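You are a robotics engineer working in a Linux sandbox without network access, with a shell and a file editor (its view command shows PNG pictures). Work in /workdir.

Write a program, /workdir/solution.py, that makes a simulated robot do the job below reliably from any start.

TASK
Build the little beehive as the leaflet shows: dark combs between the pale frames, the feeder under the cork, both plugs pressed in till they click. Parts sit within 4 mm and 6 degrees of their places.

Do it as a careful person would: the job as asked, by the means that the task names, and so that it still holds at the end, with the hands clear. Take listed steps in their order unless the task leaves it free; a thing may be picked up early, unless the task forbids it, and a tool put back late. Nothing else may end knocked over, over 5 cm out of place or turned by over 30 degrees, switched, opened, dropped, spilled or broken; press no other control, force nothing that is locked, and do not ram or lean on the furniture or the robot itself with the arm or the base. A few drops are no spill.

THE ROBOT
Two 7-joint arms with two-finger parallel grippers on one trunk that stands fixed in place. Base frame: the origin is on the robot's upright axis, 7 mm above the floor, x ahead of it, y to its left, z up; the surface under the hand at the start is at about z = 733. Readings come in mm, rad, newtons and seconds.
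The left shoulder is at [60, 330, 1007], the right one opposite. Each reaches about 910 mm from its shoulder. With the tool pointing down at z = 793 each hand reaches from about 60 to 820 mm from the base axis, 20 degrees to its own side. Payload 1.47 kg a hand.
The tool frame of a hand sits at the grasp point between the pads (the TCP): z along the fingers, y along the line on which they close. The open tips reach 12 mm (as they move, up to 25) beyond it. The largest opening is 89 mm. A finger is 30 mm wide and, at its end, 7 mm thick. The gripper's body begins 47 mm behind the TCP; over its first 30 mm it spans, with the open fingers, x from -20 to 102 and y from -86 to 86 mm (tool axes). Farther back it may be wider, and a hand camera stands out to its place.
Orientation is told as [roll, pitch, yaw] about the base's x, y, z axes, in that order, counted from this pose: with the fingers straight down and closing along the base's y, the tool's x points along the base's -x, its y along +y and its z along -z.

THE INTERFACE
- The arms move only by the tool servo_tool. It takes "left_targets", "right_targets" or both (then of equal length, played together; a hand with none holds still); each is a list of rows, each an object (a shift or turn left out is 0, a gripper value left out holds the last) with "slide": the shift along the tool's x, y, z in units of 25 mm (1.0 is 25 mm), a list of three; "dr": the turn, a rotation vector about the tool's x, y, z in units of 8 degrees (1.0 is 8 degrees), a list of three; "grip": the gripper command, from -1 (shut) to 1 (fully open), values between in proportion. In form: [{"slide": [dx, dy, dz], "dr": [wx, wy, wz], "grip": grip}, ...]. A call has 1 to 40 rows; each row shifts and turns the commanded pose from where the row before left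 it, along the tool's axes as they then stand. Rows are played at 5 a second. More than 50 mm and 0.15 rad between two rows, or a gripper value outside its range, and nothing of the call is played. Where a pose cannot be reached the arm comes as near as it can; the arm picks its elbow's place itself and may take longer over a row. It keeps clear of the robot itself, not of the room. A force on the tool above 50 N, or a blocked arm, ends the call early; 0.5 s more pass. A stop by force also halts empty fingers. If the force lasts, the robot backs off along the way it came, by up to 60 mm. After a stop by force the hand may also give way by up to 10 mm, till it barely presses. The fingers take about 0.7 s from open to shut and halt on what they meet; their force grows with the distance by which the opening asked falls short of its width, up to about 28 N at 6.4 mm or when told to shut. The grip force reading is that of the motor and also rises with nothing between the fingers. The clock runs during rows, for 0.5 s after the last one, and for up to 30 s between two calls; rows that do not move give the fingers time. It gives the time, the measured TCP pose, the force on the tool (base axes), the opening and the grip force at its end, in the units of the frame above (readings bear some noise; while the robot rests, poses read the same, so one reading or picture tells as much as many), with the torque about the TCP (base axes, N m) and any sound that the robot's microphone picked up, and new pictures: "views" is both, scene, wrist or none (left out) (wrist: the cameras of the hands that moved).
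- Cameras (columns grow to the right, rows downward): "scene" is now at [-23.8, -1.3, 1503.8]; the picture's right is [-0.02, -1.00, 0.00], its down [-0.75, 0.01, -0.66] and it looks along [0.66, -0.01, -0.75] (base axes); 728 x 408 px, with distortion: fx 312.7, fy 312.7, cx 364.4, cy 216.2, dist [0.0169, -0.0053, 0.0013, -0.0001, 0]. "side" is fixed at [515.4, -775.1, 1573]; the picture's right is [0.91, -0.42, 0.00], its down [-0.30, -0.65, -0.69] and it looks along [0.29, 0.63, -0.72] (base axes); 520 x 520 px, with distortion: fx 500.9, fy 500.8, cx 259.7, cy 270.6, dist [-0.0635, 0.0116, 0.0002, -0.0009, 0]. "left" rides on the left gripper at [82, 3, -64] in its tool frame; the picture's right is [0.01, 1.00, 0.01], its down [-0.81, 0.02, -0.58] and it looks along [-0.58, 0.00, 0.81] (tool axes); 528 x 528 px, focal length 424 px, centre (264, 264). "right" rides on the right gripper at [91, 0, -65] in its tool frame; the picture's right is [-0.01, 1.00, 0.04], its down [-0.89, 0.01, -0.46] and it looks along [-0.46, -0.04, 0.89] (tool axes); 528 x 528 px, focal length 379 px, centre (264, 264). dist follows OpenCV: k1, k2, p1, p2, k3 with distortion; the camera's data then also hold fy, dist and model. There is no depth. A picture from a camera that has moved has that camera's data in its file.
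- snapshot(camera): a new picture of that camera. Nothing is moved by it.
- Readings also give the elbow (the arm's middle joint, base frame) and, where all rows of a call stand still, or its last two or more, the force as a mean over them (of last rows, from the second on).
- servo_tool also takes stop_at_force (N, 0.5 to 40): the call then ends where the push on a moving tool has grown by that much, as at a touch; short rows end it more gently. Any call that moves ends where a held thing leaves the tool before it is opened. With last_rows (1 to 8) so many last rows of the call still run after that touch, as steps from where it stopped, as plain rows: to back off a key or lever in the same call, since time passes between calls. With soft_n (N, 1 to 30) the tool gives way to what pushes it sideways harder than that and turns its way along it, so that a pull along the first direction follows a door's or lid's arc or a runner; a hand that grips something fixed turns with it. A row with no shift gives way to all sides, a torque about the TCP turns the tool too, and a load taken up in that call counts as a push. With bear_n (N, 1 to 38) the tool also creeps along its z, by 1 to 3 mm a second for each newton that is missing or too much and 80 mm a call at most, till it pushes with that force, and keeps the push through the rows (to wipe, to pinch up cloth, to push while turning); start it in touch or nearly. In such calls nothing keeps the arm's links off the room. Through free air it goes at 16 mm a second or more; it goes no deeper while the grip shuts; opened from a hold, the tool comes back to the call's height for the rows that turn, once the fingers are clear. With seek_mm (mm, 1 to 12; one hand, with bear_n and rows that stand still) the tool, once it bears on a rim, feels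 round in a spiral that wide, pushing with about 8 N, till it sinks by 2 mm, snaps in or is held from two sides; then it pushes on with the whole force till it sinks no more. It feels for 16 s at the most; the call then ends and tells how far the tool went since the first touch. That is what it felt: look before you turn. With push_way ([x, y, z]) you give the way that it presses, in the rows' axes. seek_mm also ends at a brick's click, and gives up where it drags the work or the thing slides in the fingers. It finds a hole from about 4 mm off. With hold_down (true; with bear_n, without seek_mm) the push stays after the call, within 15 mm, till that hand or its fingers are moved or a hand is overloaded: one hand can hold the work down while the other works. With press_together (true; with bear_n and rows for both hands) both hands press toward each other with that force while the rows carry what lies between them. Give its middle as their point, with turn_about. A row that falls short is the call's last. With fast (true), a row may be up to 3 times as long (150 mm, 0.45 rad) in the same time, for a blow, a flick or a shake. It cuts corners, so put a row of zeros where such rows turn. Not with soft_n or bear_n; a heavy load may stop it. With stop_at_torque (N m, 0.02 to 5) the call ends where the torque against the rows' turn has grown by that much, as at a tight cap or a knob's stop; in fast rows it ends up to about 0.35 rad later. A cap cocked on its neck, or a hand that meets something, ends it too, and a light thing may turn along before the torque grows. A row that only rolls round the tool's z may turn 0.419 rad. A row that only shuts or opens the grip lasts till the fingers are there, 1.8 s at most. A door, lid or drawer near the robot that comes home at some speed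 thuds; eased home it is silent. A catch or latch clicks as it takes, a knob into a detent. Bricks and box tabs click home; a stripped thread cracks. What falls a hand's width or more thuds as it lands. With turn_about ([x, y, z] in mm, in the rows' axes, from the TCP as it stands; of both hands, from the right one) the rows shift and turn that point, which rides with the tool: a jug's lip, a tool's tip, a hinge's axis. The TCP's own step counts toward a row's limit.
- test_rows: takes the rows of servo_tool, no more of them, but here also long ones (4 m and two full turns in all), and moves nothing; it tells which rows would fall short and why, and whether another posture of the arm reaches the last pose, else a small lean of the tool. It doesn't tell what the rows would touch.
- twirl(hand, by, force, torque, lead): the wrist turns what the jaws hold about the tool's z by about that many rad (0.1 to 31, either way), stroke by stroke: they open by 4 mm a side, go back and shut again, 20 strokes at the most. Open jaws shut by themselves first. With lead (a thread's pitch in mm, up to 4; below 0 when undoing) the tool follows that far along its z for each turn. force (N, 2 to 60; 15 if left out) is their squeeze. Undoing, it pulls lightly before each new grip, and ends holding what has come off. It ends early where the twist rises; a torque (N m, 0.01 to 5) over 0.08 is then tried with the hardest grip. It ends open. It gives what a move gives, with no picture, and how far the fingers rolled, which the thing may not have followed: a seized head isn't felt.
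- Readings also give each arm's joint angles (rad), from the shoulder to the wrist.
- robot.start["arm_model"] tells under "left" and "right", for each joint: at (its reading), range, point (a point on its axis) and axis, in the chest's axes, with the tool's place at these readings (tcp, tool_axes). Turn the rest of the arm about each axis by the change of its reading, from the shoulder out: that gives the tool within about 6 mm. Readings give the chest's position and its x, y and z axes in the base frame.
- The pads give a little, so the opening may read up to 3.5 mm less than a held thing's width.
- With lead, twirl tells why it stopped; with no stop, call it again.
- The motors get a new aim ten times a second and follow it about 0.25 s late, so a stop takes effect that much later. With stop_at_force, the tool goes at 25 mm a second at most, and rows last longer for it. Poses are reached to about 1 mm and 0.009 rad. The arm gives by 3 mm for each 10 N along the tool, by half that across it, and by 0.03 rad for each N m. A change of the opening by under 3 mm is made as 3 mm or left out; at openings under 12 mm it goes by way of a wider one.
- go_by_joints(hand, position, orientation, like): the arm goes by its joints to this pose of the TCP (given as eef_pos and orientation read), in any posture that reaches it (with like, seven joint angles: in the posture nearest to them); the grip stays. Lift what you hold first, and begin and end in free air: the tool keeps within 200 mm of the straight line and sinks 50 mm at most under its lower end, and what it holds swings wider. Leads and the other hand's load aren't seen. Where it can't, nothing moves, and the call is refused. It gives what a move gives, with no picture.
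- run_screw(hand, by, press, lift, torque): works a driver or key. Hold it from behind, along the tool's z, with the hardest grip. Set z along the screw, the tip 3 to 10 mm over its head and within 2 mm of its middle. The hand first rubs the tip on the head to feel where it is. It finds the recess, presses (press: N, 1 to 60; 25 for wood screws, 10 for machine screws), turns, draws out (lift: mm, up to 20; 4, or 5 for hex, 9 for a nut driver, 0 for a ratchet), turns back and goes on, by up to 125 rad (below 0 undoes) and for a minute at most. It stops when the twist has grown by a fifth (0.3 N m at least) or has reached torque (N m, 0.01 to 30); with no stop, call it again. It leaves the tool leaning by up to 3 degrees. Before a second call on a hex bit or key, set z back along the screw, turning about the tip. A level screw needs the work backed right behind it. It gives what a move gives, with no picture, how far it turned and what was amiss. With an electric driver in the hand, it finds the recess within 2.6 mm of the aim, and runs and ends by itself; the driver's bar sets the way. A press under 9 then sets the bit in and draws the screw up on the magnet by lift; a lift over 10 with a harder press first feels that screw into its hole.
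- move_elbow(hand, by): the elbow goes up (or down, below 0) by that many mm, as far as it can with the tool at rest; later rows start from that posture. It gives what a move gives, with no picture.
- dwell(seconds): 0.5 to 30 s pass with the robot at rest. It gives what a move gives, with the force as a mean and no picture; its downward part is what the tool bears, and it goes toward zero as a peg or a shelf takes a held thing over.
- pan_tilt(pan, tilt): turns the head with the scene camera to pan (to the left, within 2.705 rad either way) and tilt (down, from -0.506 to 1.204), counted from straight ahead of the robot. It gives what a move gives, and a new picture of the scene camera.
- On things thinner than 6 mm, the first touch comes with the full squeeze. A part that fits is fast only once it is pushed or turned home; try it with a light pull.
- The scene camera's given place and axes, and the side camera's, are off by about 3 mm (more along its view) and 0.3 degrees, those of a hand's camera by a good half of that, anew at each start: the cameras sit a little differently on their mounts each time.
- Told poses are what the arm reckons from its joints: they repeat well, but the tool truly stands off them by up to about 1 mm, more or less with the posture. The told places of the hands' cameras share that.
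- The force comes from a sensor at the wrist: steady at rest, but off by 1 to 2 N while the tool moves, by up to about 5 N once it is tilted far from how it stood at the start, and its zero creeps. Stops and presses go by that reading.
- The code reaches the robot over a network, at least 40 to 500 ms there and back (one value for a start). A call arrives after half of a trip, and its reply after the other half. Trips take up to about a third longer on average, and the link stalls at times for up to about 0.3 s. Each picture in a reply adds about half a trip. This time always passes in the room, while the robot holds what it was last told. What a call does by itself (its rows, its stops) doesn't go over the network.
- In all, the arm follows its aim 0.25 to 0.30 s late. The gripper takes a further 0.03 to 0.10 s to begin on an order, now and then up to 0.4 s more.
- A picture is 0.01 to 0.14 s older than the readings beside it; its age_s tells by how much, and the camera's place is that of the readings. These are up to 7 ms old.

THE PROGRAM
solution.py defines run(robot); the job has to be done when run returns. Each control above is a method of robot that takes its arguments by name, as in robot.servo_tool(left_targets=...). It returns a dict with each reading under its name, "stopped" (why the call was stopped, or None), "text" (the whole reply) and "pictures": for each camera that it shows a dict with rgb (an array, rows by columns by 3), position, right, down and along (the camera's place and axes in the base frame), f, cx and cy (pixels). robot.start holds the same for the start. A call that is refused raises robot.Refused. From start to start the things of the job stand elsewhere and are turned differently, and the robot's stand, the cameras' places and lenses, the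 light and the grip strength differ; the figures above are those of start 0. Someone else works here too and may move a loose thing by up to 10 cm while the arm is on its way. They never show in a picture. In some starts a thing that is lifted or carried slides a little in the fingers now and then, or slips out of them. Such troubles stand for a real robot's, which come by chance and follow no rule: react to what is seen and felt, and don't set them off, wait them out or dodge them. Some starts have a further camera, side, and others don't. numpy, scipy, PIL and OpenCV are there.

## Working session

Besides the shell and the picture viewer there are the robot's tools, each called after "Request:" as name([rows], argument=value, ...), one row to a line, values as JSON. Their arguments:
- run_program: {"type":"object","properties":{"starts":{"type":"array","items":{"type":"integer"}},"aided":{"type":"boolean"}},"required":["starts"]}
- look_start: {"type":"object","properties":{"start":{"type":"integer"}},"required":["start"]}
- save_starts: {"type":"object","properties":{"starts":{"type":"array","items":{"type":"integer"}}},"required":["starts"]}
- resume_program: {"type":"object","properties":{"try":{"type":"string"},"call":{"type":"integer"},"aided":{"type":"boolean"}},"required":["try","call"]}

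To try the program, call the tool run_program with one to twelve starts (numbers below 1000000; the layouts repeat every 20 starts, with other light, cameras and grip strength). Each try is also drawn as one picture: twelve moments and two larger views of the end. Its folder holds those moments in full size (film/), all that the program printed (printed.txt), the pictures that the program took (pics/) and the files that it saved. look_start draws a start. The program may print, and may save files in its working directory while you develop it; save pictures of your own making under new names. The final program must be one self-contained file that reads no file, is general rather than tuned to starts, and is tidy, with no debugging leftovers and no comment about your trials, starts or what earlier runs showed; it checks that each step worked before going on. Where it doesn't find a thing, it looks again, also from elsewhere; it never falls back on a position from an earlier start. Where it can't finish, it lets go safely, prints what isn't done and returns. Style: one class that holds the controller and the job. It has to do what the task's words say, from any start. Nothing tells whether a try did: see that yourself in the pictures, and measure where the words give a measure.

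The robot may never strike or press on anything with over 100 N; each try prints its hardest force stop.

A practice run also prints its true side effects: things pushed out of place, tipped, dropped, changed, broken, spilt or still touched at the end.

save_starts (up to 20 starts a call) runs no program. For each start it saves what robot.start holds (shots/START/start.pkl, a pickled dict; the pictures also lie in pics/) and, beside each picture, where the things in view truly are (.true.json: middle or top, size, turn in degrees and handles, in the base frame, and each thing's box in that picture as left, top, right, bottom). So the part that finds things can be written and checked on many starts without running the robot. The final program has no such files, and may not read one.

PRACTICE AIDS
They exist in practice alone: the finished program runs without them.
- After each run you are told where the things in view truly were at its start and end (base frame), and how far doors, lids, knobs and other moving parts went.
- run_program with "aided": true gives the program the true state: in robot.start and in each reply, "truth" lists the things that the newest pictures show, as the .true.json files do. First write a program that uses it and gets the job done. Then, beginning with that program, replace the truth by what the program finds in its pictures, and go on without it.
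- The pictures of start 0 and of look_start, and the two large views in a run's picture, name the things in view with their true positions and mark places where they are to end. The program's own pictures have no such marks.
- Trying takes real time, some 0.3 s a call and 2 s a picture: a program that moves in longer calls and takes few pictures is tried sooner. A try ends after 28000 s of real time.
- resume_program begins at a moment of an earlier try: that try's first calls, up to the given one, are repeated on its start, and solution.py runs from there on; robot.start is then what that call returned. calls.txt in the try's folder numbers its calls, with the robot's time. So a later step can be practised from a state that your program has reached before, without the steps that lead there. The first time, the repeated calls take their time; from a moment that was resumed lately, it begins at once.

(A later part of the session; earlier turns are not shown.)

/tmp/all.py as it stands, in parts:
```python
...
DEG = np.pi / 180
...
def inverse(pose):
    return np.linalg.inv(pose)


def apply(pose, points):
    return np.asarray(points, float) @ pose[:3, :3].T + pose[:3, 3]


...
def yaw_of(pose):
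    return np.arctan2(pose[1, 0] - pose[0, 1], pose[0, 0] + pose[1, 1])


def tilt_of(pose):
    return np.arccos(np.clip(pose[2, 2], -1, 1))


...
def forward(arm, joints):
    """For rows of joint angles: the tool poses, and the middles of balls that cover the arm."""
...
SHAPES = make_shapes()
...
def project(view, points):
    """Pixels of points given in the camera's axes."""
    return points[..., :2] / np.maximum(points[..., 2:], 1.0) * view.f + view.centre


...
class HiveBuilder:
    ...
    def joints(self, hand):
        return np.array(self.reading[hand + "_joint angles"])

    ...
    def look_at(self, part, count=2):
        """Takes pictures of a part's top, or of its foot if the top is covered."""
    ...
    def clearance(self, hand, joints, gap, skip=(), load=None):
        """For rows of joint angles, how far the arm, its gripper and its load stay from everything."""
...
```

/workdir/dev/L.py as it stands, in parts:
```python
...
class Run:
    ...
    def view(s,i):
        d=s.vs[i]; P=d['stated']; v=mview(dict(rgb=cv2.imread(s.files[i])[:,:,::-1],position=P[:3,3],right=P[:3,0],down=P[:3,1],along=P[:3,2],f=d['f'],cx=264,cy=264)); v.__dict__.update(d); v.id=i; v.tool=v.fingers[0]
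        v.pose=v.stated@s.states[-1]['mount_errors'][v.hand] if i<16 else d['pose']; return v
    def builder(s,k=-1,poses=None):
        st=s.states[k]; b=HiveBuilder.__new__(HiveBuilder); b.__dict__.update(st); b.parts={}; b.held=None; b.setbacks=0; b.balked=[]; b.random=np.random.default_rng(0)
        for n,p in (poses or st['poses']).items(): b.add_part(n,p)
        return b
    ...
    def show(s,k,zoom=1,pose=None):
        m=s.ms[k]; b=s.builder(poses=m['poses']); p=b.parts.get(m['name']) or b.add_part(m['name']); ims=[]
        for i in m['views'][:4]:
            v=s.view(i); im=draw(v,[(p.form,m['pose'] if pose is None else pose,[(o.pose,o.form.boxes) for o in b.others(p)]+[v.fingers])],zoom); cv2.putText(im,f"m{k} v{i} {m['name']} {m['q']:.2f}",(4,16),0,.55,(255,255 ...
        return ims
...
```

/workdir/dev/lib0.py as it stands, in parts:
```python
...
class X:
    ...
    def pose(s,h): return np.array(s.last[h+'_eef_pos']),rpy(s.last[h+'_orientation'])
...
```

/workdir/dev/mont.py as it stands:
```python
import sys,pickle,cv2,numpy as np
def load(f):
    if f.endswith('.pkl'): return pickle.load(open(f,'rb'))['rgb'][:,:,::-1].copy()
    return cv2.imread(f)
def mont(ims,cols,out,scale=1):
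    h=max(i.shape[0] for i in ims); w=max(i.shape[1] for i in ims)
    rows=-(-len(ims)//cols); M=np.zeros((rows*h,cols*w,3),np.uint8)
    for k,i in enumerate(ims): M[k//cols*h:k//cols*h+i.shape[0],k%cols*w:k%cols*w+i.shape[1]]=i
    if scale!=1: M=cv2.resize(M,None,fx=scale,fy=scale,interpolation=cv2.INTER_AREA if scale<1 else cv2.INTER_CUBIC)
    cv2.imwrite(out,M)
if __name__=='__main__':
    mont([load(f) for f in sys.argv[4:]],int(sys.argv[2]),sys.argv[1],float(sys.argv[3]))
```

Request:
run_program(starts=[140,141,142,143,144,145,146,147,148,149], aided=true)

```text
start 140: the program ran to its end; ended at 1071 s after 581 calls; force stops 0; side effects: none; picture: runs/035_start140/film.png
truly, at the start (base frame, mm): hive floor middle [671.0, -22.0, 747.0], turned -78.0 degrees; yellow hive body middle [938.0, -317.0, 789.0], turned -149.0 degrees; pale wax frame middle [732.0, -404.0, 794.0], turned -81.0 degrees; dark comb frame middle [699.0, -194.0, 794.0], turned -81.0 degrees; dark comb frame middle [726.0, -362.0, 794.0], turned -81.0 degrees; dark comb frame middle [719.0, -320.0, 794.0], turned -81.0 degrees; pale wax frame middle [713.0, -278.0, 794.0], turned -81.0 degrees; green feeder middle [706.0, -236.0, 794.0], turned -81.0 degrees; crown board middle [854.0, 23.0, 742.0], turned -86.0 degrees; blue entrance slide middle [564.0, 221.0, 760.0], turned -81.0 degrees; zinc hive roof middle [747.0, 306.0, 765.0], turned -135.0 degrees; cork bung middle [501.0, 236.0, 742.0], turned 133.0 degrees; red cell plug middle [713.0, 137.0, 745.0], turned -71.0 degrees
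truly, at the end (base frame, mm): hive floor middle [470.0, 2.0, 747.0], turned -76.0 degrees; yellow hive body middle [478.0, 3.0, 809.0], turned -76.0 degrees; pale wax frame middle [494.0, -43.0, 812.0], turned -76.0 degrees; dark comb frame middle [487.0, -11.0, 812.0], turned -76.0 degrees; dark comb frame middle [471.0, 51.0, 812.0], turned -76.0 degrees; dark comb frame middle [479.0, 20.0, 812.0], turned -76.0 degrees; pale wax frame middle [463.0, 83.0, 812.0], turned -76.0 degrees; green feeder middle [501.0, -74.0, 812.0], turned -76.0 degrees; crown board middle [482.0, 4.0, 868.0], turned -76.0 degrees; blue entrance slide middle [408.0, -13.0, 780.0], turned 104.0 degrees; zinc hive roof middle [747.0, 306.0, 765.0], turned -135.0 degrees; cork bung middle [501.0, -75.0, 867.0], turned 51.0 degrees; red cell plug middle [482.0, 4.0, 865.0], turned 155.0 degrees
dropped ['plug', 'cork'] failed []

start 141: the program ran to its end; ended at 2817 s after 1342 calls; force stops 0; side effects: hive cell on the floor; picture: runs/035_start141/film.png
truly, at the start (base frame, mm): hive floor middle [523.0, -25.0, 753.0], turned -176.0 degrees; yellow hive body middle [850.0, -353.0, 797.0], turned -145.0 degrees; pale wax frame middle [608.0, -388.0, 803.0], turned -91.0 degrees; dark comb frame middle [611.0, -162.0, 803.0], turned -91.0 degrees; dark comb frame middle [609.0, -343.0, 803.0], turned -91.0 degrees; dark comb frame middle [610.0, -298.0, 803.0], turned -91.0 degrees; pale wax frame middle [610.0, -253.0, 803.0], turned -91.0 degrees; green feeder middle [611.0, -208.0, 803.0], turned -91.0 degrees; crown board middle [776.0, 0.0, 748.0], turned -1.0 degrees; blue entrance slide middle [547.0, 260.0, 766.0], turned -91.0 degrees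; zinc hive roof middle [734.0, 198.0, 771.0], turned 180.0 degrees; cork bung middle [456.0, 196.0, 747.0], turned -130.0 degrees; red cell plug middle [578.0, 236.0, 750.0], turned -40.0 degrees
truly, at the end (base frame, mm): 
dropped ['cork', 'plug'] failed ['plug']

start 142: the program ran to its end; ended at 1708 s after 913 calls; force stops 0; side effects: none; picture: runs/035_start142/film.png
truly, at the start (base frame, mm): hive floor middle [551.0, 77.0, 755.0], turned -29.0 degrees; yellow hive body middle [871.0, -278.0, 797.0], turned 169.0 degrees; pale wax frame middle [660.0, -328.0, 803.0], turned -89.0 degrees; dark comb frame middle [656.0, -113.0, 803.0], turned -89.0 degrees; dark comb frame middle [659.0, -285.0, 803.0], turned -89.0 degrees; dark comb frame middle [658.0, -242.0, 803.0], turned -89.0 degrees; pale wax frame middle [658.0, -199.0, 803.0], turned -89.0 degrees; green feeder middle [657.0, -156.0, 803.0], turned -89.0 degrees; crown board middle [777.0, 58.0, 750.0], turned -107.0 degrees; blue entrance slide middle [579.0, 321.0, 768.0], turned -88.0 degrees; zinc hive roof middle [728.0, 374.0, 773.0], turned -79.0 degrees; cork bung middle [895.0, 265.0, 750.0], turned -81.0 degrees; red cell plug middle [539.0, 245.0, 753.0], turned 167.0 degrees
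truly, at the end (base frame, mm): hive floor middle [450.0, -2.0, 755.0], turned -28.0 degrees; yellow hive body middle [454.0, 7.0, 818.0], turned -28.0 degrees; pale wax frame middle [384.0, 50.0, 820.0], turned -28.0 degrees; dark comb frame middle [471.0, 4.0, 820.0], turned -28.0 degrees; dark comb frame middle [412.0, 35.0, 820.0], turned -28.0 degrees; dark comb frame middle [442.0, 18.0, 820.0], turned -28.0 degrees; pale wax frame middle [499.0, -12.0, 820.0], turned -28.0 degrees; green feeder middle [528.0, -26.0, 820.0], turned -28.0 degrees; crown board middle [456.0, 11.0, 878.0], turned -28.0 degrees; blue entrance slide middle [420.0, -58.0, 789.0], turned 152.0 degrees; zinc hive roof middle [738.0, 386.0, 773.0], turned -82.0 degrees; cork bung middle [529.0, -28.0, 877.0], turned -85.0 degrees; red cell plug middle [456.0, 11.0, 874.0], turned 16.0 degrees
dropped ['plug', 'cork'] failed []

start 143: the program ran to its end; ended at 1493 s after 788 calls; force stops 0; side effects: none; picture: runs/035_start143/film.png
truly, at the start (base frame, mm): hive floor middle [546.0, -38.0, 756.0], turned 15.0 degrees; yellow hive body middle [863.0, -317.0, 798.0], turned 141.0 degrees; pale wax frame middle [589.0, -409.0, 804.0], turned -96.0 degrees; dark comb frame middle [612.0, -197.0, 804.0], turned -96.0 degrees; dark comb frame middle [593.0, -367.0, 804.0], turned -96.0 degrees; dark comb frame middle [598.0, -324.0, 804.0], turned -96.0 degrees; pale wax frame middle [603.0, -282.0, 804.0], turned -96.0 degrees; green feeder middle [607.0, -239.0, 804.0], turned -96.0 degrees; crown board middle [806.0, -31.0, 751.0], turned -97.0 degrees; blue entrance slide middle [588.0, 238.0, 769.0], turned -96.0 degrees; zinc hive roof middle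 [779.0, 280.0, 774.0], turned -77.0 degrees; cork bung middle [591.0, 166.0, 751.0], turned 7.0 degrees; red cell plug middle [594.0, 291.0, 756.0], turned -101.0 degrees
truly, at the end (base frame, mm): hive floor middle [463.0, -30.0, 756.0], turned 15.0 degrees; yellow hive body middle [461.0, -21.0, 818.0], turned 15.0 degrees; pale wax frame middle [507.0, -5.0, 821.0], turned 15.0 degrees; dark comb frame middle [476.0, -13.0, 821.0], turned 15.0 degrees; dark comb frame middle [444.0, -22.0, 821.0], turned 15.0 degrees; dark comb frame middle [412.0, -29.0, 821.0], turned 15.0 degrees; pale wax frame middle [382.0, -39.0, 821.0], turned -165.0 degrees; green feeder middle [538.0, 4.0, 821.0], turned 15.0 degrees; crown board middle [460.0, -17.0, 878.0], turned 15.0 degrees; blue entrance slide middle [480.0, -92.0, 790.0], turned -165.0 degrees; zinc hive roof middle [779.0, 280.0, 774.0], turned -77.0 degrees; cork bung middle [660.0, 182.0, 758.0], turned 111.0 degrees; red cell plug middle [460.0, -17.0, 875.0], turned -90.0 degrees
dropped ['cork', 'plug'] failed ['cork']

start 144: the program ran to its end; ended at 1544 s after 790 calls; force stops 0; side effects: none; picture: runs/035_start144/film.png
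truly, at the start (base frame, mm): hive floor middle [549.0, 87.0, 748.0], turned -96.0 degrees; yellow hive body middle [908.0, -197.0, 791.0], turned 151.0 degrees; pale wax frame middle [636.0, -351.0, 797.0], turned -87.0 degrees; dark comb frame middle [624.0, -129.0, 797.0], turned -87.0 degrees; dark comb frame middle [633.0, -307.0, 797.0], turned -87.0 degrees; dark comb frame middle [631.0, -262.0, 797.0], turned -87.0 degrees; pale wax frame middle [629.0, -218.0, 797.0], turned -87.0 degrees; green feeder middle [626.0, -173.0, 797.0], turned -87.0 degrees; crown board middle [798.0, 108.0, 743.0], turned -86.0 degrees; blue entrance slide middle [530.0, 291.0, 761.0], turned -87.0 degrees; zinc hive roof middle [723.0, 428.0, 766.0], turned 83.0 degrees; cork bung middle [566.0, 466.0, 742.0], turned 12.0 degrees; red cell plug middle [459.0, 288.0, 745.0], turned 175.0 degrees
truly, at the end (base frame, mm): hive floor middle [426.0, 45.0, 748.0], turned -96.0 degrees; yellow hive body middle [436.0, 43.0, 812.0], turned -96.0 degrees; pale wax frame middle [449.0, 127.0, 815.0], turned -96.0 degrees; dark comb frame middle [445.0, 93.0, 815.0], turned -96.0 degrees; dark comb frame middle [443.0, 60.0, 815.0], turned -96.0 degrees; dark comb frame middle [438.0, 27.0, 815.0], turned -96.0 degrees; pale wax frame middle [436.0, -7.0, 815.0], turned -96.0 degrees; green feeder middle [432.0, -41.0, 815.0], turned -96.0 degrees; crown board middle [441.0, 44.0, 874.0], turned -96.0 degrees; blue entrance slide middle [361.0, 52.0, 782.0], turned 84.0 degrees; zinc hive roof middle [723.0, 428.0, 766.0], turned 83.0 degrees; cork bung middle [432.0, -41.0, 874.0], turned -49.0 degrees; red cell plug middle [441.0, 44.0, 871.0], turned 172.0 degrees
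dropped ['cork', 'plug'] failed []

start 145: the program ran to its end; ended at 1003 s after 611 calls; force stops 0; side effects: none; picture: runs/035_start145/film.png
truly, at the start (base frame, mm): hive floor middle [593.0, -29.0, 744.0], turned -164.0 degrees; yellow hive body middle [916.0, -241.0, 786.0], turned 15.0 degrees; pale wax frame middle [700.0, -357.0, 791.0], turned -83.0 degrees; dark comb frame middle [675.0, -146.0, 791.0], turned -83.0 degrees; dark comb frame middle [695.0, -315.0, 791.0], turned -83.0 degrees; dark comb frame middle [690.0, -273.0, 791.0], turned -83.0 degrees; pale wax frame middle [685.0, -231.0, 791.0], turned -83.0 degrees; green feeder middle [680.0, -188.0, 791.0], turned -83.0 degrees; crown board middle [859.0, -26.0, 740.0], turned -87.0 degrees; blue entrance slide middle [556.0, 274.0, 757.0], turned -83.0 degrees; zinc hive roof middle [752.0, 338.0, 762.0], turned 131.0 degrees; cork bung middle [420.0, 219.0, 739.0], turned -19.0 degrees; red cell plug middle [494.0, 192.0, 742.0], turned -160.0 degrees
truly, at the end (base frame, mm): hive floor middle [467.0, 10.0, 744.0], turned -164.0 degrees; yellow hive body middle [469.0, 0.0, 806.0], turned -164.0 degrees; pale wax frame middle [549.0, 17.0, 809.0], turned 16.0 degrees; dark comb frame middle [455.0, -8.0, 809.0], turned 15.0 degrees; dark comb frame middle [487.0, -1.0, 809.0], turned 16.0 degrees; dark comb frame middle [518.0, 8.0, 809.0], turned 16.0 degrees; pale wax frame middle [424.0, -17.0, 809.0], turned 15.0 degrees; green feeder middle [393.0, -26.0, 809.0], turned -165.0 degrees; crown board middle [470.0, -4.0, 865.0], turned -164.0 degrees; blue entrance slide middle [450.0, 69.0, 777.0], turned 16.0 degrees; zinc hive roof middle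 [752.0, 338.0, 762.0], turned 131.0 degrees; cork bung middle [392.0, -26.0, 865.0], turned 177.0 degrees; red cell plug middle [470.0, -4.0, 862.0], turned 21.0 degrees
dropped ['cork', 'plug'] failed []

start 146: the program ran to its end; ended at 1238 s after 632 calls; force stops 0; side effects: none; picture: runs/035_start146/film.png
truly, at the start (base frame, mm): hive floor middle [493.0, 142.0, 752.0], turned 77.0 degrees; yellow hive body middle [924.0, -177.0, 796.0], turned -68.0 degrees; pale wax frame middle [617.0, -301.0, 802.0], turned -90.0 degrees; dark comb frame middle [615.0, -74.0, 802.0], turned -90.0 degrees; dark comb frame middle [617.0, -255.0, 802.0], turned -90.0 degrees; dark comb frame middle [616.0, -210.0, 802.0], turned -90.0 degrees; pale wax frame middle [616.0, -165.0, 802.0], turned -90.0 degrees; green feeder middle [616.0, -119.0, 802.0], turned -90.0 degrees; crown board middle [727.0, 107.0, 747.0], turned -120.0 degrees; blue entrance slide middle [542.0, 347.0, 765.0], turned -90.0 degrees; zinc hive roof middle [718.0, 509.0, 770.0], turned 79.0 degrees; cork bung middle [488.0, 505.0, 746.0], turned -121.0 degrees; red cell plug middle [574.0, 398.0, 749.0], turned -3.0 degrees
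truly, at the end (base frame, mm): hive floor middle [425.0, 57.0, 752.0], turned 77.0 degrees; yellow hive body middle [415.0, 58.0, 818.0], turned 77.0 degrees; pale wax frame middle [422.0, 110.0, 821.0], turned -103.0 degrees; dark comb frame middle [399.0, 9.0, 821.0], turned -103.0 degrees; dark comb frame middle [413.0, 76.0, 821.0], turned -103.0 degrees; dark comb frame middle [406.0, 43.0, 821.0], turned -103.0 degrees; pale wax frame middle [390.0, -25.0, 821.0], turned -103.0 degrees; green feeder middle [430.0, 143.0, 821.0], turned -103.0 degrees; crown board middle [410.0, 60.0, 881.0], turned 77.0 degrees; blue entrance slide middle [490.0, 41.0, 787.0], turned -103.0 degrees; zinc hive roof middle [718.0, 509.0, 770.0], turned 79.0 degrees; cork bung middle [430.0, 144.0, 880.0], turned 13.0 degrees; red cell plug middle [410.0, 60.0, 877.0], turned 56.0 degrees
dropped ['cork', 'plug'] failed []

start 147: the program ran to its end; ended at 1342 s after 780 calls; force stops 0; side effects: none; picture: runs/035_start147/film.png
truly, at the start (base frame, mm): hive floor middle [475.0, 62.0, 754.0], turned 153.0 degrees; yellow hive body middle [919.0, -298.0, 797.0], turned -65.0 degrees; pale wax frame middle [692.0, -348.0, 803.0], turned -84.0 degrees; dark comb frame middle [669.0, -130.0, 803.0], turned -84.0 degrees; dark comb frame middle [687.0, -304.0, 803.0], turned -84.0 degrees; dark comb frame middle [683.0, -261.0, 803.0], turned -84.0 degrees; pale wax frame middle [678.0, -217.0, 803.0], turned -84.0 degrees; green feeder middle [674.0, -174.0, 803.0], turned -84.0 degrees; crown board middle [749.0, 129.0, 749.0], turned 58.0 degrees; blue entrance slide middle [556.0, 282.0, 767.0], turned -84.0 degrees; zinc hive roof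 middle [699.0, 436.0, 772.0], turned 11.0 degrees; cork bung middle [427.0, 246.0, 749.0], turned -90.0 degrees; red cell plug middle [623.0, 291.0, 752.0], turned -125.0 degrees
truly, at the end (base frame, mm): hive floor middle [467.0, 3.0, 754.0], turned 153.0 degrees; yellow hive body middle [463.0, -6.0, 818.0], turned 153.0 degrees; pale wax frame middle [416.0, 12.0, 821.0], turned -27.0 degrees; dark comb frame middle [445.0, -3.0, 821.0], turned -27.0 degrees; dark comb frame middle [476.0, -18.0, 821.0], turned -27.0 degrees; dark comb frame middle [505.0, -33.0, 821.0], turned -27.0 degrees; pale wax frame middle [534.0, -49.0, 821.0], turned -27.0 degrees; green feeder middle [387.0, 27.0, 821.0], turned -27.0 degrees; crown board middle [459.0, -11.0, 879.0], turned 153.0 degrees; blue entrance slide middle [496.0, 60.0, 788.0], turned -27.0 degrees; zinc hive roof middle [699.0, 436.0, 772.0], turned 11.0 degrees; cork bung middle [384.0, 25.0, 884.0], turned -27.0 degrees; red cell plug middle [459.0, -11.0, 875.0], turned 43.0 degrees
dropped ['plug', 'cork'] failed []

start 148: the program ran to its end; ended at 1602 s after 812 calls; force stops 0; side effects: none; picture: runs/035_start148/film.png
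truly, at the start (base frame, mm): hive floor middle [629.0, -81.0, 754.0], turned -28.0 degrees; yellow hive body middle [897.0, -364.0, 797.0], turned 90.0 degrees; pale wax frame middle [727.0, -456.0, 803.0], turned -88.0 degrees; dark comb frame middle [721.0, -237.0, 803.0], turned -88.0 degrees; dark comb frame middle [726.0, -412.0, 803.0], turned -88.0 degrees; dark comb frame middle [725.0, -369.0, 803.0], turned -88.0 degrees; pale wax frame middle [724.0, -325.0, 803.0], turned -88.0 degrees; green feeder middle [722.0, -281.0, 803.0], turned -88.0 degrees; crown board middle [880.0, -113.0, 750.0], turned -80.0 degrees; blue entrance slide middle [640.0, 187.0, 768.0], turned -88.0 degrees; zinc hive roof middle [820.0, 271.0, 773.0], turned 67.0 degrees; cork bung middle [566.0, 168.0, 749.0], turned -18.0 degrees; red cell plug middle [656.0, 95.0, 752.0], turned 16.0 degrees
truly, at the end (base frame, mm): hive floor middle [509.0, -15.0, 754.0], turned -28.0 degrees; yellow hive body middle [513.0, -5.0, 818.0], turned -28.0 degrees; pale wax frame middle [560.0, -24.0, 821.0], turned -28.0 degrees; dark comb frame middle [472.0, 23.0, 821.0], turned -28.0 degrees; dark comb frame middle [530.0, -8.0, 821.0], turned -28.0 degrees; dark comb frame middle [501.0, 6.0, 821.0], turned -28.0 degrees; pale wax frame middle [442.0, 37.0, 821.0], turned -28.0 degrees; green feeder middle [590.0, -39.0, 821.0], turned -28.0 degrees; crown board middle [515.0, -1.0, 879.0], turned -28.0 degrees; blue entrance slide middle [479.0, -71.0, 789.0], turned 152.0 degrees; zinc hive roof middle [820.0, 271.0, 773.0], turned 67.0 degrees; cork bung middle [410.0, -230.0, 756.0], turned -121.0 degrees; red cell plug middle [515.0, -1.0, 876.0], turned 25.0 degrees
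dropped ['plug', 'cork'] failed ['cork']

start 149: the program ran to its end; ended at 2246 s after 1345 calls; force stops 0; side effects: hive cell on the floor; picture: runs/035_start149/film.png
truly, at the start (base frame, mm): hive floor middle [596.0, 50.0, 755.0], turned -177.0 degrees; yellow hive body middle [883.0, -218.0, 798.0], turned -101.0 degrees; pale wax frame middle [698.0, -328.0, 804.0], turned -85.0 degrees; dark comb frame middle [679.0, -106.0, 804.0], turned -85.0 degrees; dark comb frame middle [694.0, -284.0, 804.0], turned -85.0 degrees; dark comb frame middle [690.0, -240.0, 804.0], turned -85.0 degrees; pale wax frame middle [687.0, -195.0, 804.0], turned -85.0 degrees; green feeder middle [683.0, -151.0, 804.0], turned -85.0 degrees; crown board middle [819.0, 74.0, 750.0], turned -85.0 degrees; blue entrance slide middle [575.0, 305.0, 768.0], turned -85.0 degrees; zinc hive roof middle [753.0, 401.0, 773.0], turned -6.0 degrees; cork bung middle [540.0, 197.0, 749.0], turned 82.0 degrees; red cell plug middle [569.0, 364.0, 754.0], turned -85.0 degrees
truly, at the end (base frame, mm): hive floor middle [451.0, 38.0, 755.0], turned -178.0 degrees; yellow hive body middle [450.0, 29.0, 820.0], turned -178.0 degrees; pale wax frame middle [536.0, 27.0, 823.0], turned 2.0 degrees; dark comb frame middle [468.0, 25.0, 823.0], turned 2.0 degrees; dark comb frame middle [434.0, 24.0, 823.0], turned 2.0 degrees; dark comb frame middle [501.0, 25.0, 823.0], turned 2.0 degrees; pale wax frame middle [400.0, 22.0, 823.0], turned 2.0 degrees; green feeder middle [367.0, 20.0, 823.0], turned 2.0 degrees; crown board middle [451.0, 23.0, 882.0], turned -177.0 degrees; blue entrance slide middle [448.0, 104.0, 790.0], turned 2.0 degrees; zinc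 hive roof middle [753.0, 401.0, 773.0], turned -6.0 degrees; cork bung middle [366.0, 20.0, 881.0], turned -102.0 degrees; red cell plug middle [132.0, -253.0, 13.0], turned -45.0 degrees
dropped ['plug', 'cork'] failed ['plug']
```

```bash
cd /workdir && cat dev/ds.sh dev/lg.sh; grep -c leant runs/035*/log.txt | tr '\n' ' '; for s in 141 142 143 147 148 149; do echo "== $s"; awk '/DROPPED/{f=1} f' runs/035_start$s/log.txt | grep -E 'SETBACK|TAKE|VIA|SHOVE|RESULT|SEAT|SLID|BLIND' | cut -c1-90 | tr '\n' ';' | cut -c1-2300; echo; done
```

```text
#!/bin/sh
# recovery episodes in short
for d in /workdir/runs/$1*; do echo "== $(basename $d)"; awk '/SETBACK/{f=1} f&&/SETBACK|SHOVE|VIA|TAKE|SEAT|CRASH|leant/{print} /RESULT|SEAT.* True/{if(f)print "@" ; f=0}' $d/log.txt | sed -E 's/SETBACK (the )?/!/; s/ cost / c/; s/ lean / l/; s/ width / w/; s/ t [0-9.]+$//; s/(TAKE|VIA|SHOVED?|SEAT) [a-z]+( [0-9])? /\1 /; s/(True).*/\1/; s/\.[0-9]([] ])/\1/g' | cut -c1-60 | tr '\n' ';' | sed 's/@;/\n/g'; echo; done | grep -v '^$'
#!/bin/sh
# lg.sh run from to : compact log
awk -v a=$2 -v b=$3 '$1>=a && $1<=b' /workdir/runs/$1/log.txt | sed -E "s/\{'stops so far.*\}//; s/ +/ /g" | grep -vE "\. g[lr] .*g 88\.[0-9] off" | grep -vE "${4:-XXXX}" | cut -c1-150
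runs/035_start140/log.txt:0 runs/035_start141/log.txt:0 runs/035_start142/log.txt:0 runs/035_start143/log.txt:0 runs/035_start144/log.txt:0 runs/035_start145/log.txt:0 runs/035_start146/log.txt:0 runs/035_start147/log.txt:0 runs/035_start148/log.txt:2 runs/035_start149/log.txt:0 == 141
369 SETBACK DROPPED plug 10;463 SETBACK the plug was not found;554 SETBACK the plug was not found;648 SETBACK the plug was not found;750 SETBACK the plug was not found;846 SETBACK the plug was not found;947 SETBACK the plug was not found;1048 SETBACK the plug was not found;1140 SETBACK the plug was not found;1140 RESULT plug False;1146 TAKE cork left cost 0.4 lean 0 width 33.6 t 2416.9;1158 SETBACK DROPPED cork 7;1189 VIA cork [430 270 755.5] tilt 179>90 13s;1189 TAKE cork left cost 2.5 lean 59 width 33.6 t 2509.1;1203 SLID cork [0.4 0.1 0.5 0.1 -4 -0.1];1244 VIA cork [460 180 738.7] tilt 98>0 14s;1244 TAKE cork left cost 2.7 lean 40 width 33.6 t 2639.0;1280 TAKE cork right cost 0.4 lean 0 width 33.6 t 2728.7;1321 SEAT cork True [0.2 -0.2 0 0 0 0];1321 RESULT cork True;

== 142
423 SETBACK DROPPED plug 0;451 VIA plug [460 225 751.9] tilt 180>90 59s;451 TAKE plug left cost 2.2 lean 32 width 12.1 t 721.9;485 VIA plug [520 180 741.7] tilt 94>0 73s;485 TAKE plug left cost 4.1 lean 36 width 20.4 t 800.9;495 SLID plug [1.1 0.1 -1.9 -0.2 2.9 -0.2];519 TAKE plug left cost 0.5 lean 0 width 20.4 t 875.7;554 SEAT plug True [-0.1 -0.2 0 0 0 0];554 RESULT plug True;558 VIA cork [520 180 741.7] tilt 0>0 43s;558 TAKE cork left cost 7.4 lean 35 width 31.9 t 936.9;569 SETBACK DROPPED cork 1;602 SHOVE cork [846.3 285.1 758.7] tilt 177;610 SHOVED cork [0] [804.6 521.4 758.7] 50s;624 SHOVE cork [809.7 521.2 758.6] tilt 180;632 SHOVED cork [0] [748.4 572.6 758.6] 59s;671 SHOVE cork [775.5 526.8 758.6] tilt 179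;680 SHOVED cork [0] [535.5 526.8 758.6] 41s;713 SHOVE cork [713 510 759.2] tilt 179;720 SHOVED cork [0] [553 510 759.2] 40s;772 SHOVE cork [625.1 501 758.7] tilt 179;779 SHOVED cork [0] [545.1 501 758.7] 63s;812 VIA cork [460 360 757.7] tilt 179>90 20s;812 TAKE cork left cost 2.2 lean 59 width 31.9 t 1527.8;844 VIA cork [520 180 741.7] tilt 97>0 16s;844 TAKE cork left cost 2.3 lean 39 width 31.9 t 1589.4;859 SLID cork [-0.1 0.2 0.4 1.9 -0.7 3];879 TAKE cork left cost 0.4 lean 0 width 31.9 t 1651.6;913 SEAT cork True [0.4 0.1 0 0 0 0];913 RESULT cork True;

== 143
376 SETBACK DROPPED plug 6;411 VIA plug [490 270 747.8] tilt 71>69 43s;411 TAKE plug left cost 1.8 lean 20 width 20.3 t 646.9;442 VIA plug [520 180 742.4] tilt 70>0 283s;442 TAKE plug left cost 1.9 lean 12 width 20.3 t 725.6;477 TAKE plug left cost 0.4 lean 0 width 20.3 t 804.1;512 SEAT plug True [-0.2 -0.2 0 0 0 0];512 RESULT plug True;518 TAKE cork left cost 0.5 lean 0 width 31.7 t 876.3;529 SETBACK DROPPED cork 0;556 SHOVE cork [652.5 163.6 759.4] tilt 179;563 SHOVED cork [0] [659.4 124.2 759.4] 122s;577 VIA cork [520 225 758.3] tilt 180>90 8s;577 TAKE cork left cost 4.5 lean 58 width 31.7 t 1009.0;609 VIA cork [520 180 758.3] tilt 98>90 37s;609 TAKE cork right cost 1.4 lean 8 width 31.7 t 1063.9;644 VIA cork [520 180 758.3] tilt 98>90 34s;644 TAKE cork left cost 1.5 lean 8 width 31.7 t 1150.1;676 VIA cork [520 180 758.3] tilt 98>90 34s;676 TAKE cork left cost 1.5 lean 8 width 31.7 t 1221.8;708 VIA cork [670 180 758.3] tilt 98>90 34s;708 TAKE cork left cost 1.4 lean 8 width 31.7 t 1293.1;738 VIA cork [670 180 758.3] tilt 99>90 36s;738 TAKE cork left cost 1.4 lean 9 width 31.7 t 1364.4;768 VIA cork [670 180 758.3] tilt 98>90 36s;768 TAKE cork left cost 1.4 lean 8 width 31.7 t 1435.2;785 RESULT cork False;

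== 147
424 SETBACK DROPPED plug 6;453 VIA plug [490 180 750.4] tilt 180>90 64s;453 TAKE plug left cost 1.7 lean 32 width 12.3 t 732.9;463 SLID plug [0.5 0 0.7 -0.1 -4.5 0];469 SLID plug [-0.9 0 0.5 -0.1 4.2 -0.4];493 VIA plug [610 90 740] tilt 91>0 59s;493 TAKE plug left cost 2.2 lean 33 width 20.8 t 827.2;503 SLID plug [-2.8 0.6 2.5 -0.1 -0.7 0.2];505 SLID plug [0.5 -0.1 0.1 -0.2 2.6 -0.4];525 TAKE plug left cost 0.5 lean 1 width 20.8 t 897.7;537 SLID plug [-2.6 -0.4 2.8 1.1 0.1 0];563 SEAT plug True [0 0.1 0 0 0 0];563 RESULT plug True;571 TAKE cork left cost 0.4 lean 0 width 32.5 t 978.3;583 SETBACK DROPPED cork 1;610 TAKE cork left cost 0.7 lean 1 width 32.5 t 1051.7;620 BLIND cork [0 0 0 0 0 0];625 SLID cork [0 -0.1 0.5 0.6 2.9 0];649 SEAT cork True [1.2 2.9 0.6 -0.4 0.7 0];649 SETBACK the cork did not click;676 SEAT cork False [1.7 6.3 0 0 0 0];676 SETBACK the cork does not sit in its seat;688 TAKE cork right cost 0.8 lean 0 width 32.5 t 1186.0;703 SLID cork [0 0.1 0.5 0.3 2.9 0];728 SEAT cork False [3.5 -1.8 0 0 0 0];728 SETBACK the cork does not sit in its seat;740 TAKE cork right cost 0.8 lean 1 width 32.5 t 1276.1;780 SEAT cork True [0 1.4 1.1 -0.5 0.4 0];780 RESULT cork True;

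== 148
386 SETBACK DROPPED plug 6;415 VIA plug [490 -225 746.1] tilt 70>69 19s;415 TAKE plug left cost 3.2 lean 13 width 20.8 t 691.9;451 VIA plug [430 -180 740.6] tilt 70>0 251s;451 TAKE plug right cost 1.7 lean 12 width 20.8 t 767.0;486 TAKE plug left cost 0.4 lean 0 width 20.8 t 857.8;527 SEAT plug True [-0.2 0.2 0.9 0.4 -0.3 0];527 RESULT plug True;533 SETBACK the arm was stopped on its way;549 TAKE cork left cost 0.5 lean 0 width 32.5 t 977.2;560 SETBACK DROPPED cork 12;588 VIA cork [400 -135 756.9] tilt 179>90 39s;588 TAKE cork right cost 3.8 lean 91 width 32.5 t 1044.2;600 SLID cork [0.4 -0.1 0.1 0 -3.5 1.3];622 VIA cork [490 -225 756.9] tilt 98>90 52s;622 TAKE cork right cost 1.6 lean 8 width 32.5 t 1114.2;653 VIA cork [490 -270 756.9] tilt 98>90 35s;653 TAKE cork right cost 1.6 lean 8 width 32.5 t 1199.0;664 SETBACK the cork slipped out of the fingers;691 VIA cork [490 -270 756.9] tilt 178>90 19s;691 TAKE cork right cost 2.3 lean 57 width 32.5 t 1297.5;724 VIA cork [460 -270 756.9] tilt 98>90 30s;724 TAKE cork left cost 1.6 lean 24 width 32.5 t 1366.0;760 VIA cork [370 -180 756.9] tilt 98>90 41s;760 TAKE cork right cost 1.5 lean 8 width 32.5 t 1452.4;791 VIA cork [400 -225 756.9] tilt 97>90 40s;791 TAKE cork left cost 1.4 lean 7 width 32.5 t 1536.5;810 RESULT cork False;

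== 149
428 SETBACK DROPPED plug 5;522 SETBACK the plug was not found;613 SETBACK the plug was not found;707 SETBACK the plug was not found;796 SETBACK the plug was not found;887 SETBACK the plug was not found;976 SETBACK the plug was not found;1068 SETBACK the plug was not found;1166 SETBACK the plug was not found;1166 RESULT plug False;1174 TAKE cork left cost 0.5 lean 0 width 33.1 t 1959.0;1188 SETBACK DROPPED cork 1;1217 VIA cork [400 315 757.2] tilt 179>90 15s;1217 TAKE cork left cost 2.2 lean 57 width 33.1 t 2026.4;1233 SLID cork [-0.7 0.2 -0.9 0.3 5.5 -0.3];1271 VIA cork [490 270 740.6] tilt 97>0 15s;1271 TAKE cork left cost 2.6 lean 39 width 33.1 t 2129.3;1304 TAKE cork left cost 0.4 lean 0 width 33.1 t 2195.1;1338 SEAT cork True [0.2 0.3 0 0 0 0];1338 RESULT cork True;
```

```bash
cd /workdir && awk '$1>=520 && $1<=537' runs/035_start148/log.txt | grep -v '  m[0-9]' | cut -c1-330; sed -n '528,536p' runs/035_start148/calls.txt | cut -c1-330
```

```text
520    . sr [1.1 -0.9 -73.1] at [512 -4.2 961.7] F [1.6 -0.1 -0.5] g 0.0 off [-4.1 -3.5 -1.3 1.7]
521    . gr at [500.8 -4.3 972.9] F [0.9 0.4 -0.2] g 0.0 off [0.5 -0.1 0.1 0.3]
522    . sr [0 0 0] at [500.8 -3.8 972.9] F [1.2 0.4 -0.2] g 88.8 off [0.5 0.4 0.1 0.1]
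524    . gr at [526.5 -12.5 972.7] F [0.8 0 -0.1] g 88.8 off [-0.6 0.1 -0.1 0.2]
526    . gr at [521.5 14.1 972.8] F [0.9 0.2 0.1] g 88.8 off [0.5 -0.6 0 0.2]
527 SEAT plug True [-0.2 0.2 0.9 0.4 -0.3 0]
527 RESULT plug True
528    . gr at [476.6 -379.6 1092.3] F [0.8 0.2 0.1] g 88.8 off [-0.3 -0.3 0.2 0.1]
529    . gr at [215 -520 1130.2] F [1 0 -0.2] g 88.8 off [0 0 0.2 0.1]
530    . gl at [545.4 206.5 831.5] F [-0.4 0.5 0.5] g 33.5 off [-0.3 -0.7 0.6 0.2]
531    . sl [0 0 0] at [545.1 207.6 831.8] F [-0.4 0.5 0.5] g 88.8 off [-0.6 0.4 0.9 0.2]
533    . gl at [530.9 302.2 1114] F [-0.4 0.5 0] g 88.8 DQ 1.44 the arm was blocked (forearm on something outside) {'the left forearm leant on something, up to 62 N': '', 'hardest press of base, trunk or arm so far': '60 N', 'stops so far': 1, 'stopped (left hand)': 'the arm was blocked (forearm on something outside); the comman
533 SETBACK the arm was stopped on its way
534    . sl [0 0 0] at [530.8 303.8 1113.9] F [-0.6 0.4 -0.3] g 88.8 the arm was blocked {'the left forearm leant on something, up to 47 N': '', 'hardest press of base, trunk or arm so far': '60 N', 'stops so far': 2} off [-0.1 1.6 -0.1 0.3]
535    . sl [44.9 0 -2.2] at [520.8 282.2 1152.4] F [-0.3 0.6 -0.2] g 88.8 {'hardest press of base, trunk or arm so far': '60 N', 'stops so far': 2} off [0 0 0.3 0]
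536    . gl at [468.5 104.1 1063.5] F [-0.4 0.5 0.2] g 88.8 {'hardest press of base, trunk or arm so far': '60 N', 'stops so far': 2} off [0 0.1 0 0.3]
528 942.8 s go_by_joints
529 945.6 s go_by_joints
530 947.9 s go_by_joints
531 949.5 s servo_tool
532 949.6 s snapshot
533 953.9 s go_by_joints
534 955.4 s servo_tool
535 957.5 s servo_tool
536 960.2 s go_by_joints
```

```bash
cd /workdir && awk '$1>=583 && $1<=650' runs/035_start147/log.txt | grep -E '  m[0-9]|SEAT|DOWN' | grep -v UNSURE | cut -c1-130 | awk '{k=$1; c[k]++; a[NR]=$0; kk[NR]=k; n[NR]=c[k]} END{for(i=1;i<=NR;i++) if(n[i]>c[kk[i]]-9) print a[i]}'; sed -n '30,200p' dev/L.py | grep -n -A22 'class Run'
```

```text
596   m463 cork v202+5 q 0.52 w 0.42 n 468 d [2.2 -0.6 -5.2 -1.2 -0.7 0]
596   m475 cork v202+5 q 0.51 w 0.48 n 658 d [-1.8 -0.5 -0.1 -0.9 0.2 0]
596   m476 cork v202+5 q 0.52 w 0.28 n 167 d [-0.1 2.2 -3.2 8 -6.1 0]
604   m509 cork v208+3 q 0.41 w 0.33 n 583 d [-0.7 0.6 0.2 0.2 -0.4 0.1]
604   m510 cork v208+3 q 0.50 w 0.43 n 356 d [-0.8 0.7 -5.4 -0.6 0.6 0.1]
604   m535 cork v208+3 q 0.41 w 0.33 n 583 d [-0.7 0.6 0.2 -0.7 -0.3 0.1]
604   m536 cork v208+3 q 0.50 w 0.43 n 356 d [0 0 0 0 0 0]
604   m537 cork v208+3 q 0.41 w 0.33 n 584 d [0 0 0 0 0.1 0]
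604   m538 cork v208+3 q 0.41 w 0.33 n 583 d [0 0 0 0 0 0]
604   m540 cork v208+3 q 0.50 w 0.43 n 356 d [0 0 0 0 0 0]
610   m543 crown v212+2 q 0.70 w 0.65 n 607 d [0.7 0.2 0.7 0 -0.1 0.1]
610   m544 crown v212+2 q 0.63 w 0.61 n 606 d [0.8 0.2 0 0 0 0.2]
610   m545 crown v212+2 q 0.63 w 0.60 n 606 d [0.1 0 0 0 0 0]
614   m546 cork v215+0 q 0.46 w 0.48 n 87 d [-0.3 0.4 0 0 0 0]
616   m547 cork v216+0 q 0.42 w 0.43 n 91 d [0.1 0 0 0 0 0]
618   m548 cork held v217+0 q 0.40 w 0.41 n 65 d [-0.1 -0.1 0 -0.1 -0.1 0] err -0.3 0.2 -5.3 tilt 0.8/180
620   m551 cork held v218+0 q 0.41 w 0.21 n 69 d [2.9 0.2 -3.7 0.7 2.6 0] err -2.4 1.6 -9.5 tilt 3.2/180
622   m552 cork held v219+0 q 0.40 w 0.42 n 66 d [0 0 0 0.1 0.3 0] err 0.3 0.2 -5.8 tilt 0.4/179
622   m553 cork held v219+0 q 0.42 w 0.34 n 67 d [0 0 -0.2 0.6 1 0] err 0.2 0.1 -6.0 tilt 1.2/179
622   m554 cork held v219+0 q 0.45 w 0.33 n 67 d [1.6 -0.2 -2 -1 1.4 0] err 0.2 1.7 -7.8 tilt 1.6/179
625   m556 cork held v220+0 q 0.39 w 0.33 n 68 d [0 -0.1 -0.5 -0.6 2.9 0] err 0.1 -0.1 -5.9 tilt 2.8/179
625   m557 cork held v220+0 q 0.42 w 0.34 n 69 d [-0.6 -0.3 0 -0.8 3.3 0] err 0.5 -0.6 -5.3 tilt 3.1/179
625   m558 crown v220+0 q 0.56 w 0.51 n 75 d [-0.7 1.1 0 0 0 0] err 0.3 1.1 -0.8 tilt 0.0/0
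627  DOWN cork left 2.0
649   m559 crown v221+2 q 0.74 w 0.55 n 359 d [-0.3 -1.5 0.7 0 -0.1 -0.1] err 0.0 -0.4 -0.1 tilt 0.1/0
649   m560 crown v221+2 q 0.51 w 0.48 n 359 d [-0.1 -1.5 0 0 0 -0.1] err 0.2 -0.4 -0.8 tilt 0.0/0
649   m561 crown v221+2 q 0.51 w 0.48 n 359 d [0.1 0 0 0 0 0] err 0.2 -0.4 -0.8 tilt 0.0/0
649   m562 cork v221+2 q 0.64 w 0.58 n 269 d [-2.5 -2.1 0.6 0 -0.8 0] err 0.5 -0.1 -5.4 tilt 0.8/180
649   m563 cork v221+2 q 0.53 w 0.50 n 269 d [-2.6 -2.1 0 0 0 0] err 0.4 -0.1 -6.1 tilt 0.0/180
649   m564 cork v221+2 q 0.53 w 0.51 n 269 d [0 0 0 0 0 0] err 0.4 -0.1 -6.1 tilt 0.0/180
649 SEAT cork True [1.2 2.9 0.6 -0.4 0.7 0]
66:class Run:
67-    def __init__(s,tag):
68-        s.d=rundir(tag); s.__dict__.update(pickle.load(open(s.d+'/trace.pkl','rb')))
69-        s.files=sorted(glob.glob(s.d+'/pics/*.png'),key=lambda f:int(f.split('/')[-1].split('_')[0])); s.files=[f for f in s.files if '/000_' not in f][-len(s.vs):]
70-    def view(s,i):
71-        d=s.vs[i]; P=d['stated']; v=mview(dict(rgb=cv2.imread(s.files[i])[:,:,::-1],position=P[:3,3],right=P[:3,0],down=P[:3,1],along=P[:3,2],f=d['f'],cx=264,cy=264)); v.__dict__.update(d); v.id=i; v.tool=v.fingers[0]
72-        v.pose=v.stated@s.states[-1]['mount_errors'][v.hand] if i<16 else d['pose']; return v
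73-    def builder(s,k=-1,poses=None):
74-        st=s.states[k]; b=HiveBuilder.__new__(HiveBuilder); b.__dict__.update(st); b.parts={}; b.held=None; b.setbacks=0; b.balked=[]; b.random=np.random.default_rng(0)
75-        for n,p in (poses or st['poses']).items(): b.add_part(n,p)
76-        return b
77-    def redo(s,k,spread=None,guess=None):
78-        m=s.ms[k]; b=s.builder(poses=m['poses']); p=b.parts.get(m['name']) or b.add_part(m['name'])
79-        return b.match(p,[s.view(i) for i in m['views']],m['guess'] if guess is None else guess,spread or m['spread'],m['pivot'])
80-    def show(s,k,zoom=1,pose=None):
81-        m=s.ms[k]; b=s.builder(poses=m['poses']); p=b.parts.get(m['name']) or b.add_part(m['name']); ims=[]
82-        for i in m['views'][:4]:
83-            v=s.view(i); im=draw(v,[(p.form,m['pose'] if pose is None else pose,[(o.pose,o.form.boxes) for o in b.others(p)]+[v.fingers])],zoom); cv2.putText(im,f"m{k} v{i} {m['name']} {m['q']:.2f}",(4,16),0,.55,(255,255,255),2); ims.append(im)
84-        return ims
85-def six(M): return np.r_[M[:3,3], rotvec(M)/DEG]
```

```bash
cd /workdir && cat > dev/z5.py <<'E'
from L import *
r=Run('035_start148'); i=[j for j,s in enumerate(r.states) if s['call']==527][0]; b=r.builder(i); b.aims={}
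b.parts['leaflet'].form=SHAPES['leaflet']
nxt=r.states[i+1]; print(nxt['call'],nxt['reading']['left_joint angles'],nxt['reading']['left_elbow'],b.parts['wall'].pose[:3,3],yaw_of(b.parts['wall'].pose)/DEG)
class R: Refused=KeyError
b.robot=R
def go(h,q):
    a=b.joints(h); P=np.linspace(a,q,11); T,B=forward(b.arms[h],P)
    print(h,q,T[-1,:3,3],'clear',b.clearance(h,P,89).round(),'maxy',B[...,1].max(1).round()); 
    if h=='left': print(T[:,:3,3].round().T)
    b.reading[h+'_joint angles']=list(q); b.cur=T[-1]; return True
b.go=go; b.set_gap=lambda h,g: b.reading.__setitem__(h+'_finger_gap',g); b.picture=lambda h: SimpleNamespace(pose=b.cur@b.mounts[h])
b.look_at(b.parts['cork'],2)
print(forward(b.arms['left'],nxt['reading']['left_joint angles'])[1][0].round().T)
E
dev/py z5.py; grep -m1 '^533' runs/035_start148/log.txt | cut -c300-900
```

```text
535 [1.115, -0.892, -0.977, 2.82, -0.01, -0.585, -1.251] [7.0, 536.9, 1213.9] [700.74 604.85 740.59] 91.42865208939884
right [ 0.04 -0.19 -0.19  1.88  0.07  1.46  0.97] [ 476.9  -379.34 1092.09] clear [50. 50. 50. 50. 50. 50. 50. 50. 50. 50. 50.] maxy [  14.  -32.  -78. -123. -164. -203. -240. -275. -308. -335. -335.]
right [-0.86 -0.75 -0.01  2.19 -0.01  1.7  -0.7 ] [ 215. -520. 1130.] clear [50. 50. 50. 50. 50. 50. 50. 50. 50. 44. 23.] maxy [-335. -334. -331. -325. -314. -301. -285. -268. -249. -229. -208.]
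left [-0.01  0.21  0.21  2.3   0.51  0.46 -1.3 ] [546.01 207.28 830.86] clear [24. 37. 46. 50. 50. 50. 50. 50. 50. 50. 48.] maxy [520. 524. 520. 509. 490. 465. 434. 400. 364. 329. 325.]
[[ 215.  272.  328.  380.  427.  468.  501.  525.  541.  548.  546.]
 [ 520.  520.  510.  491.  463.  428.  388.  344.  298.  252.  207.]
 [1130. 1110. 1088. 1062. 1034. 1004.  973.  939.  904.  868.  831.]]
left [-0.09  0.41  0.02  2.82 -0.52 -1.52 -0.17] [501.38 232.3  952.07] clear [48. 50. 50. 50. 50. 50. 50. 50. 50. 50. 50.] maxy [325. 326. 327. 328. 331. 340. 348. 355. 361. 366. 370.]
[[546. 564. 579. 590. 596. 596. 590. 577. 558. 532. 501.]
 [207. 242. 268. 284. 292. 290. 282. 270. 255. 242. 232.]
 [831. 822. 820. 825. 834. 846. 862. 881. 902. 925. 952.]]
left [-0.09  0.61  0.02  2.82 -0.52 -1.32 -0.17] [474.13 225.56 816.78] clear [50. 50. 50. 50. 50. 50. 50. 49. 47. 49. 47.] maxy [370. 369. 369. 369. 369. 369. 368. 368. 368. 368. 367.]
[[501. 501. 500. 498. 496. 494. 491. 487. 483. 479. 474.]
 [232. 232. 231. 230. 229. 229. 228. 227. 227. 226. 226.]
 [952. 938. 925. 911. 897. 884. 870. 857. 843. 830. 817.]]
[[  33.    7.  106.  148.  190.  231.  273.  265.  282.  295.  340.  385.]
 [ 434.  537.  514.  469.  425.  381.  336.  315.  358.  380.  361.  341.]
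 [1110. 1214. 1230. 1198. 1167. 1136. 1104. 1123. 1085. 1163. 1161. 1159.]]
 something outside); the commanded pose is now the measured one'} off [29.8 70.1 162 25.1]
```

```bash
cd /workdir && cat > dev/z6.py <<'E'
from L import *
r=Run('035_start147'); ims=[]
for k in (540,538):
    m=r.ms[k]
    for im,i in zip(r.show(k,3),m['views']):
        v=r.view(i); c=(project(v,apply(inverse(v.pose)@r.ms[538]['pose'],[0,0,9]))*3).astype(int); ims.append(cv2.getRectSubPix(im,(380,380),tuple(map(float,c))))
cv2.imwrite('../v/a.png',np.vstack([np.hstack(ims[:4]),np.hstack(ims[4:])]))
for k in range(535,543): m=r.ms[k]; print(k,m['name'],m['spread'],round(m['q'],2),round(m['n']),m['pose'][:3,3],round(tilt_of(m['pose'])/DEG))
print(r.states[-1]['table'])
E
dev/py z6.py
```

```text
535 cork (5, 5, 5, 7.5, 7.5, 7.5) 0.41 583 [485.5  292.23 757.94] 179
536 cork (3, 3, 3, 4.5, 4.5, 4.5) 0.5 356 [485.35 292.06 735.03] 1
537 cork (3, 3, 3, 4.5, 4.5, 4.5) 0.41 584 [485.5  292.23 757.95] 179
538 cork (3, 3, 3, 4.5, 4.5, 4.5) 0.41 583 [485.51 292.23 757.95] 179
539 cork (3, 3, 3, 4.5, 4.5, 4.5) 0.35 366 [480.16 296.3  736.48] 36
540 cork (3.0, 3.0, 4, 6, 6, np.int64(0)) 0.5 356 [485.35 292.05 735.03] 1
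541 cork (3.0, 3.0, 0, 0, 0, np.int64(0)) 0.25 351 [485.7  292.42 740.04] 0
542 cork (3.0, 3.0, 0, 0, 0, np.int64(0)) 0.25 351 [485.7  292.41 740.04] 0
740.0436667953007
```

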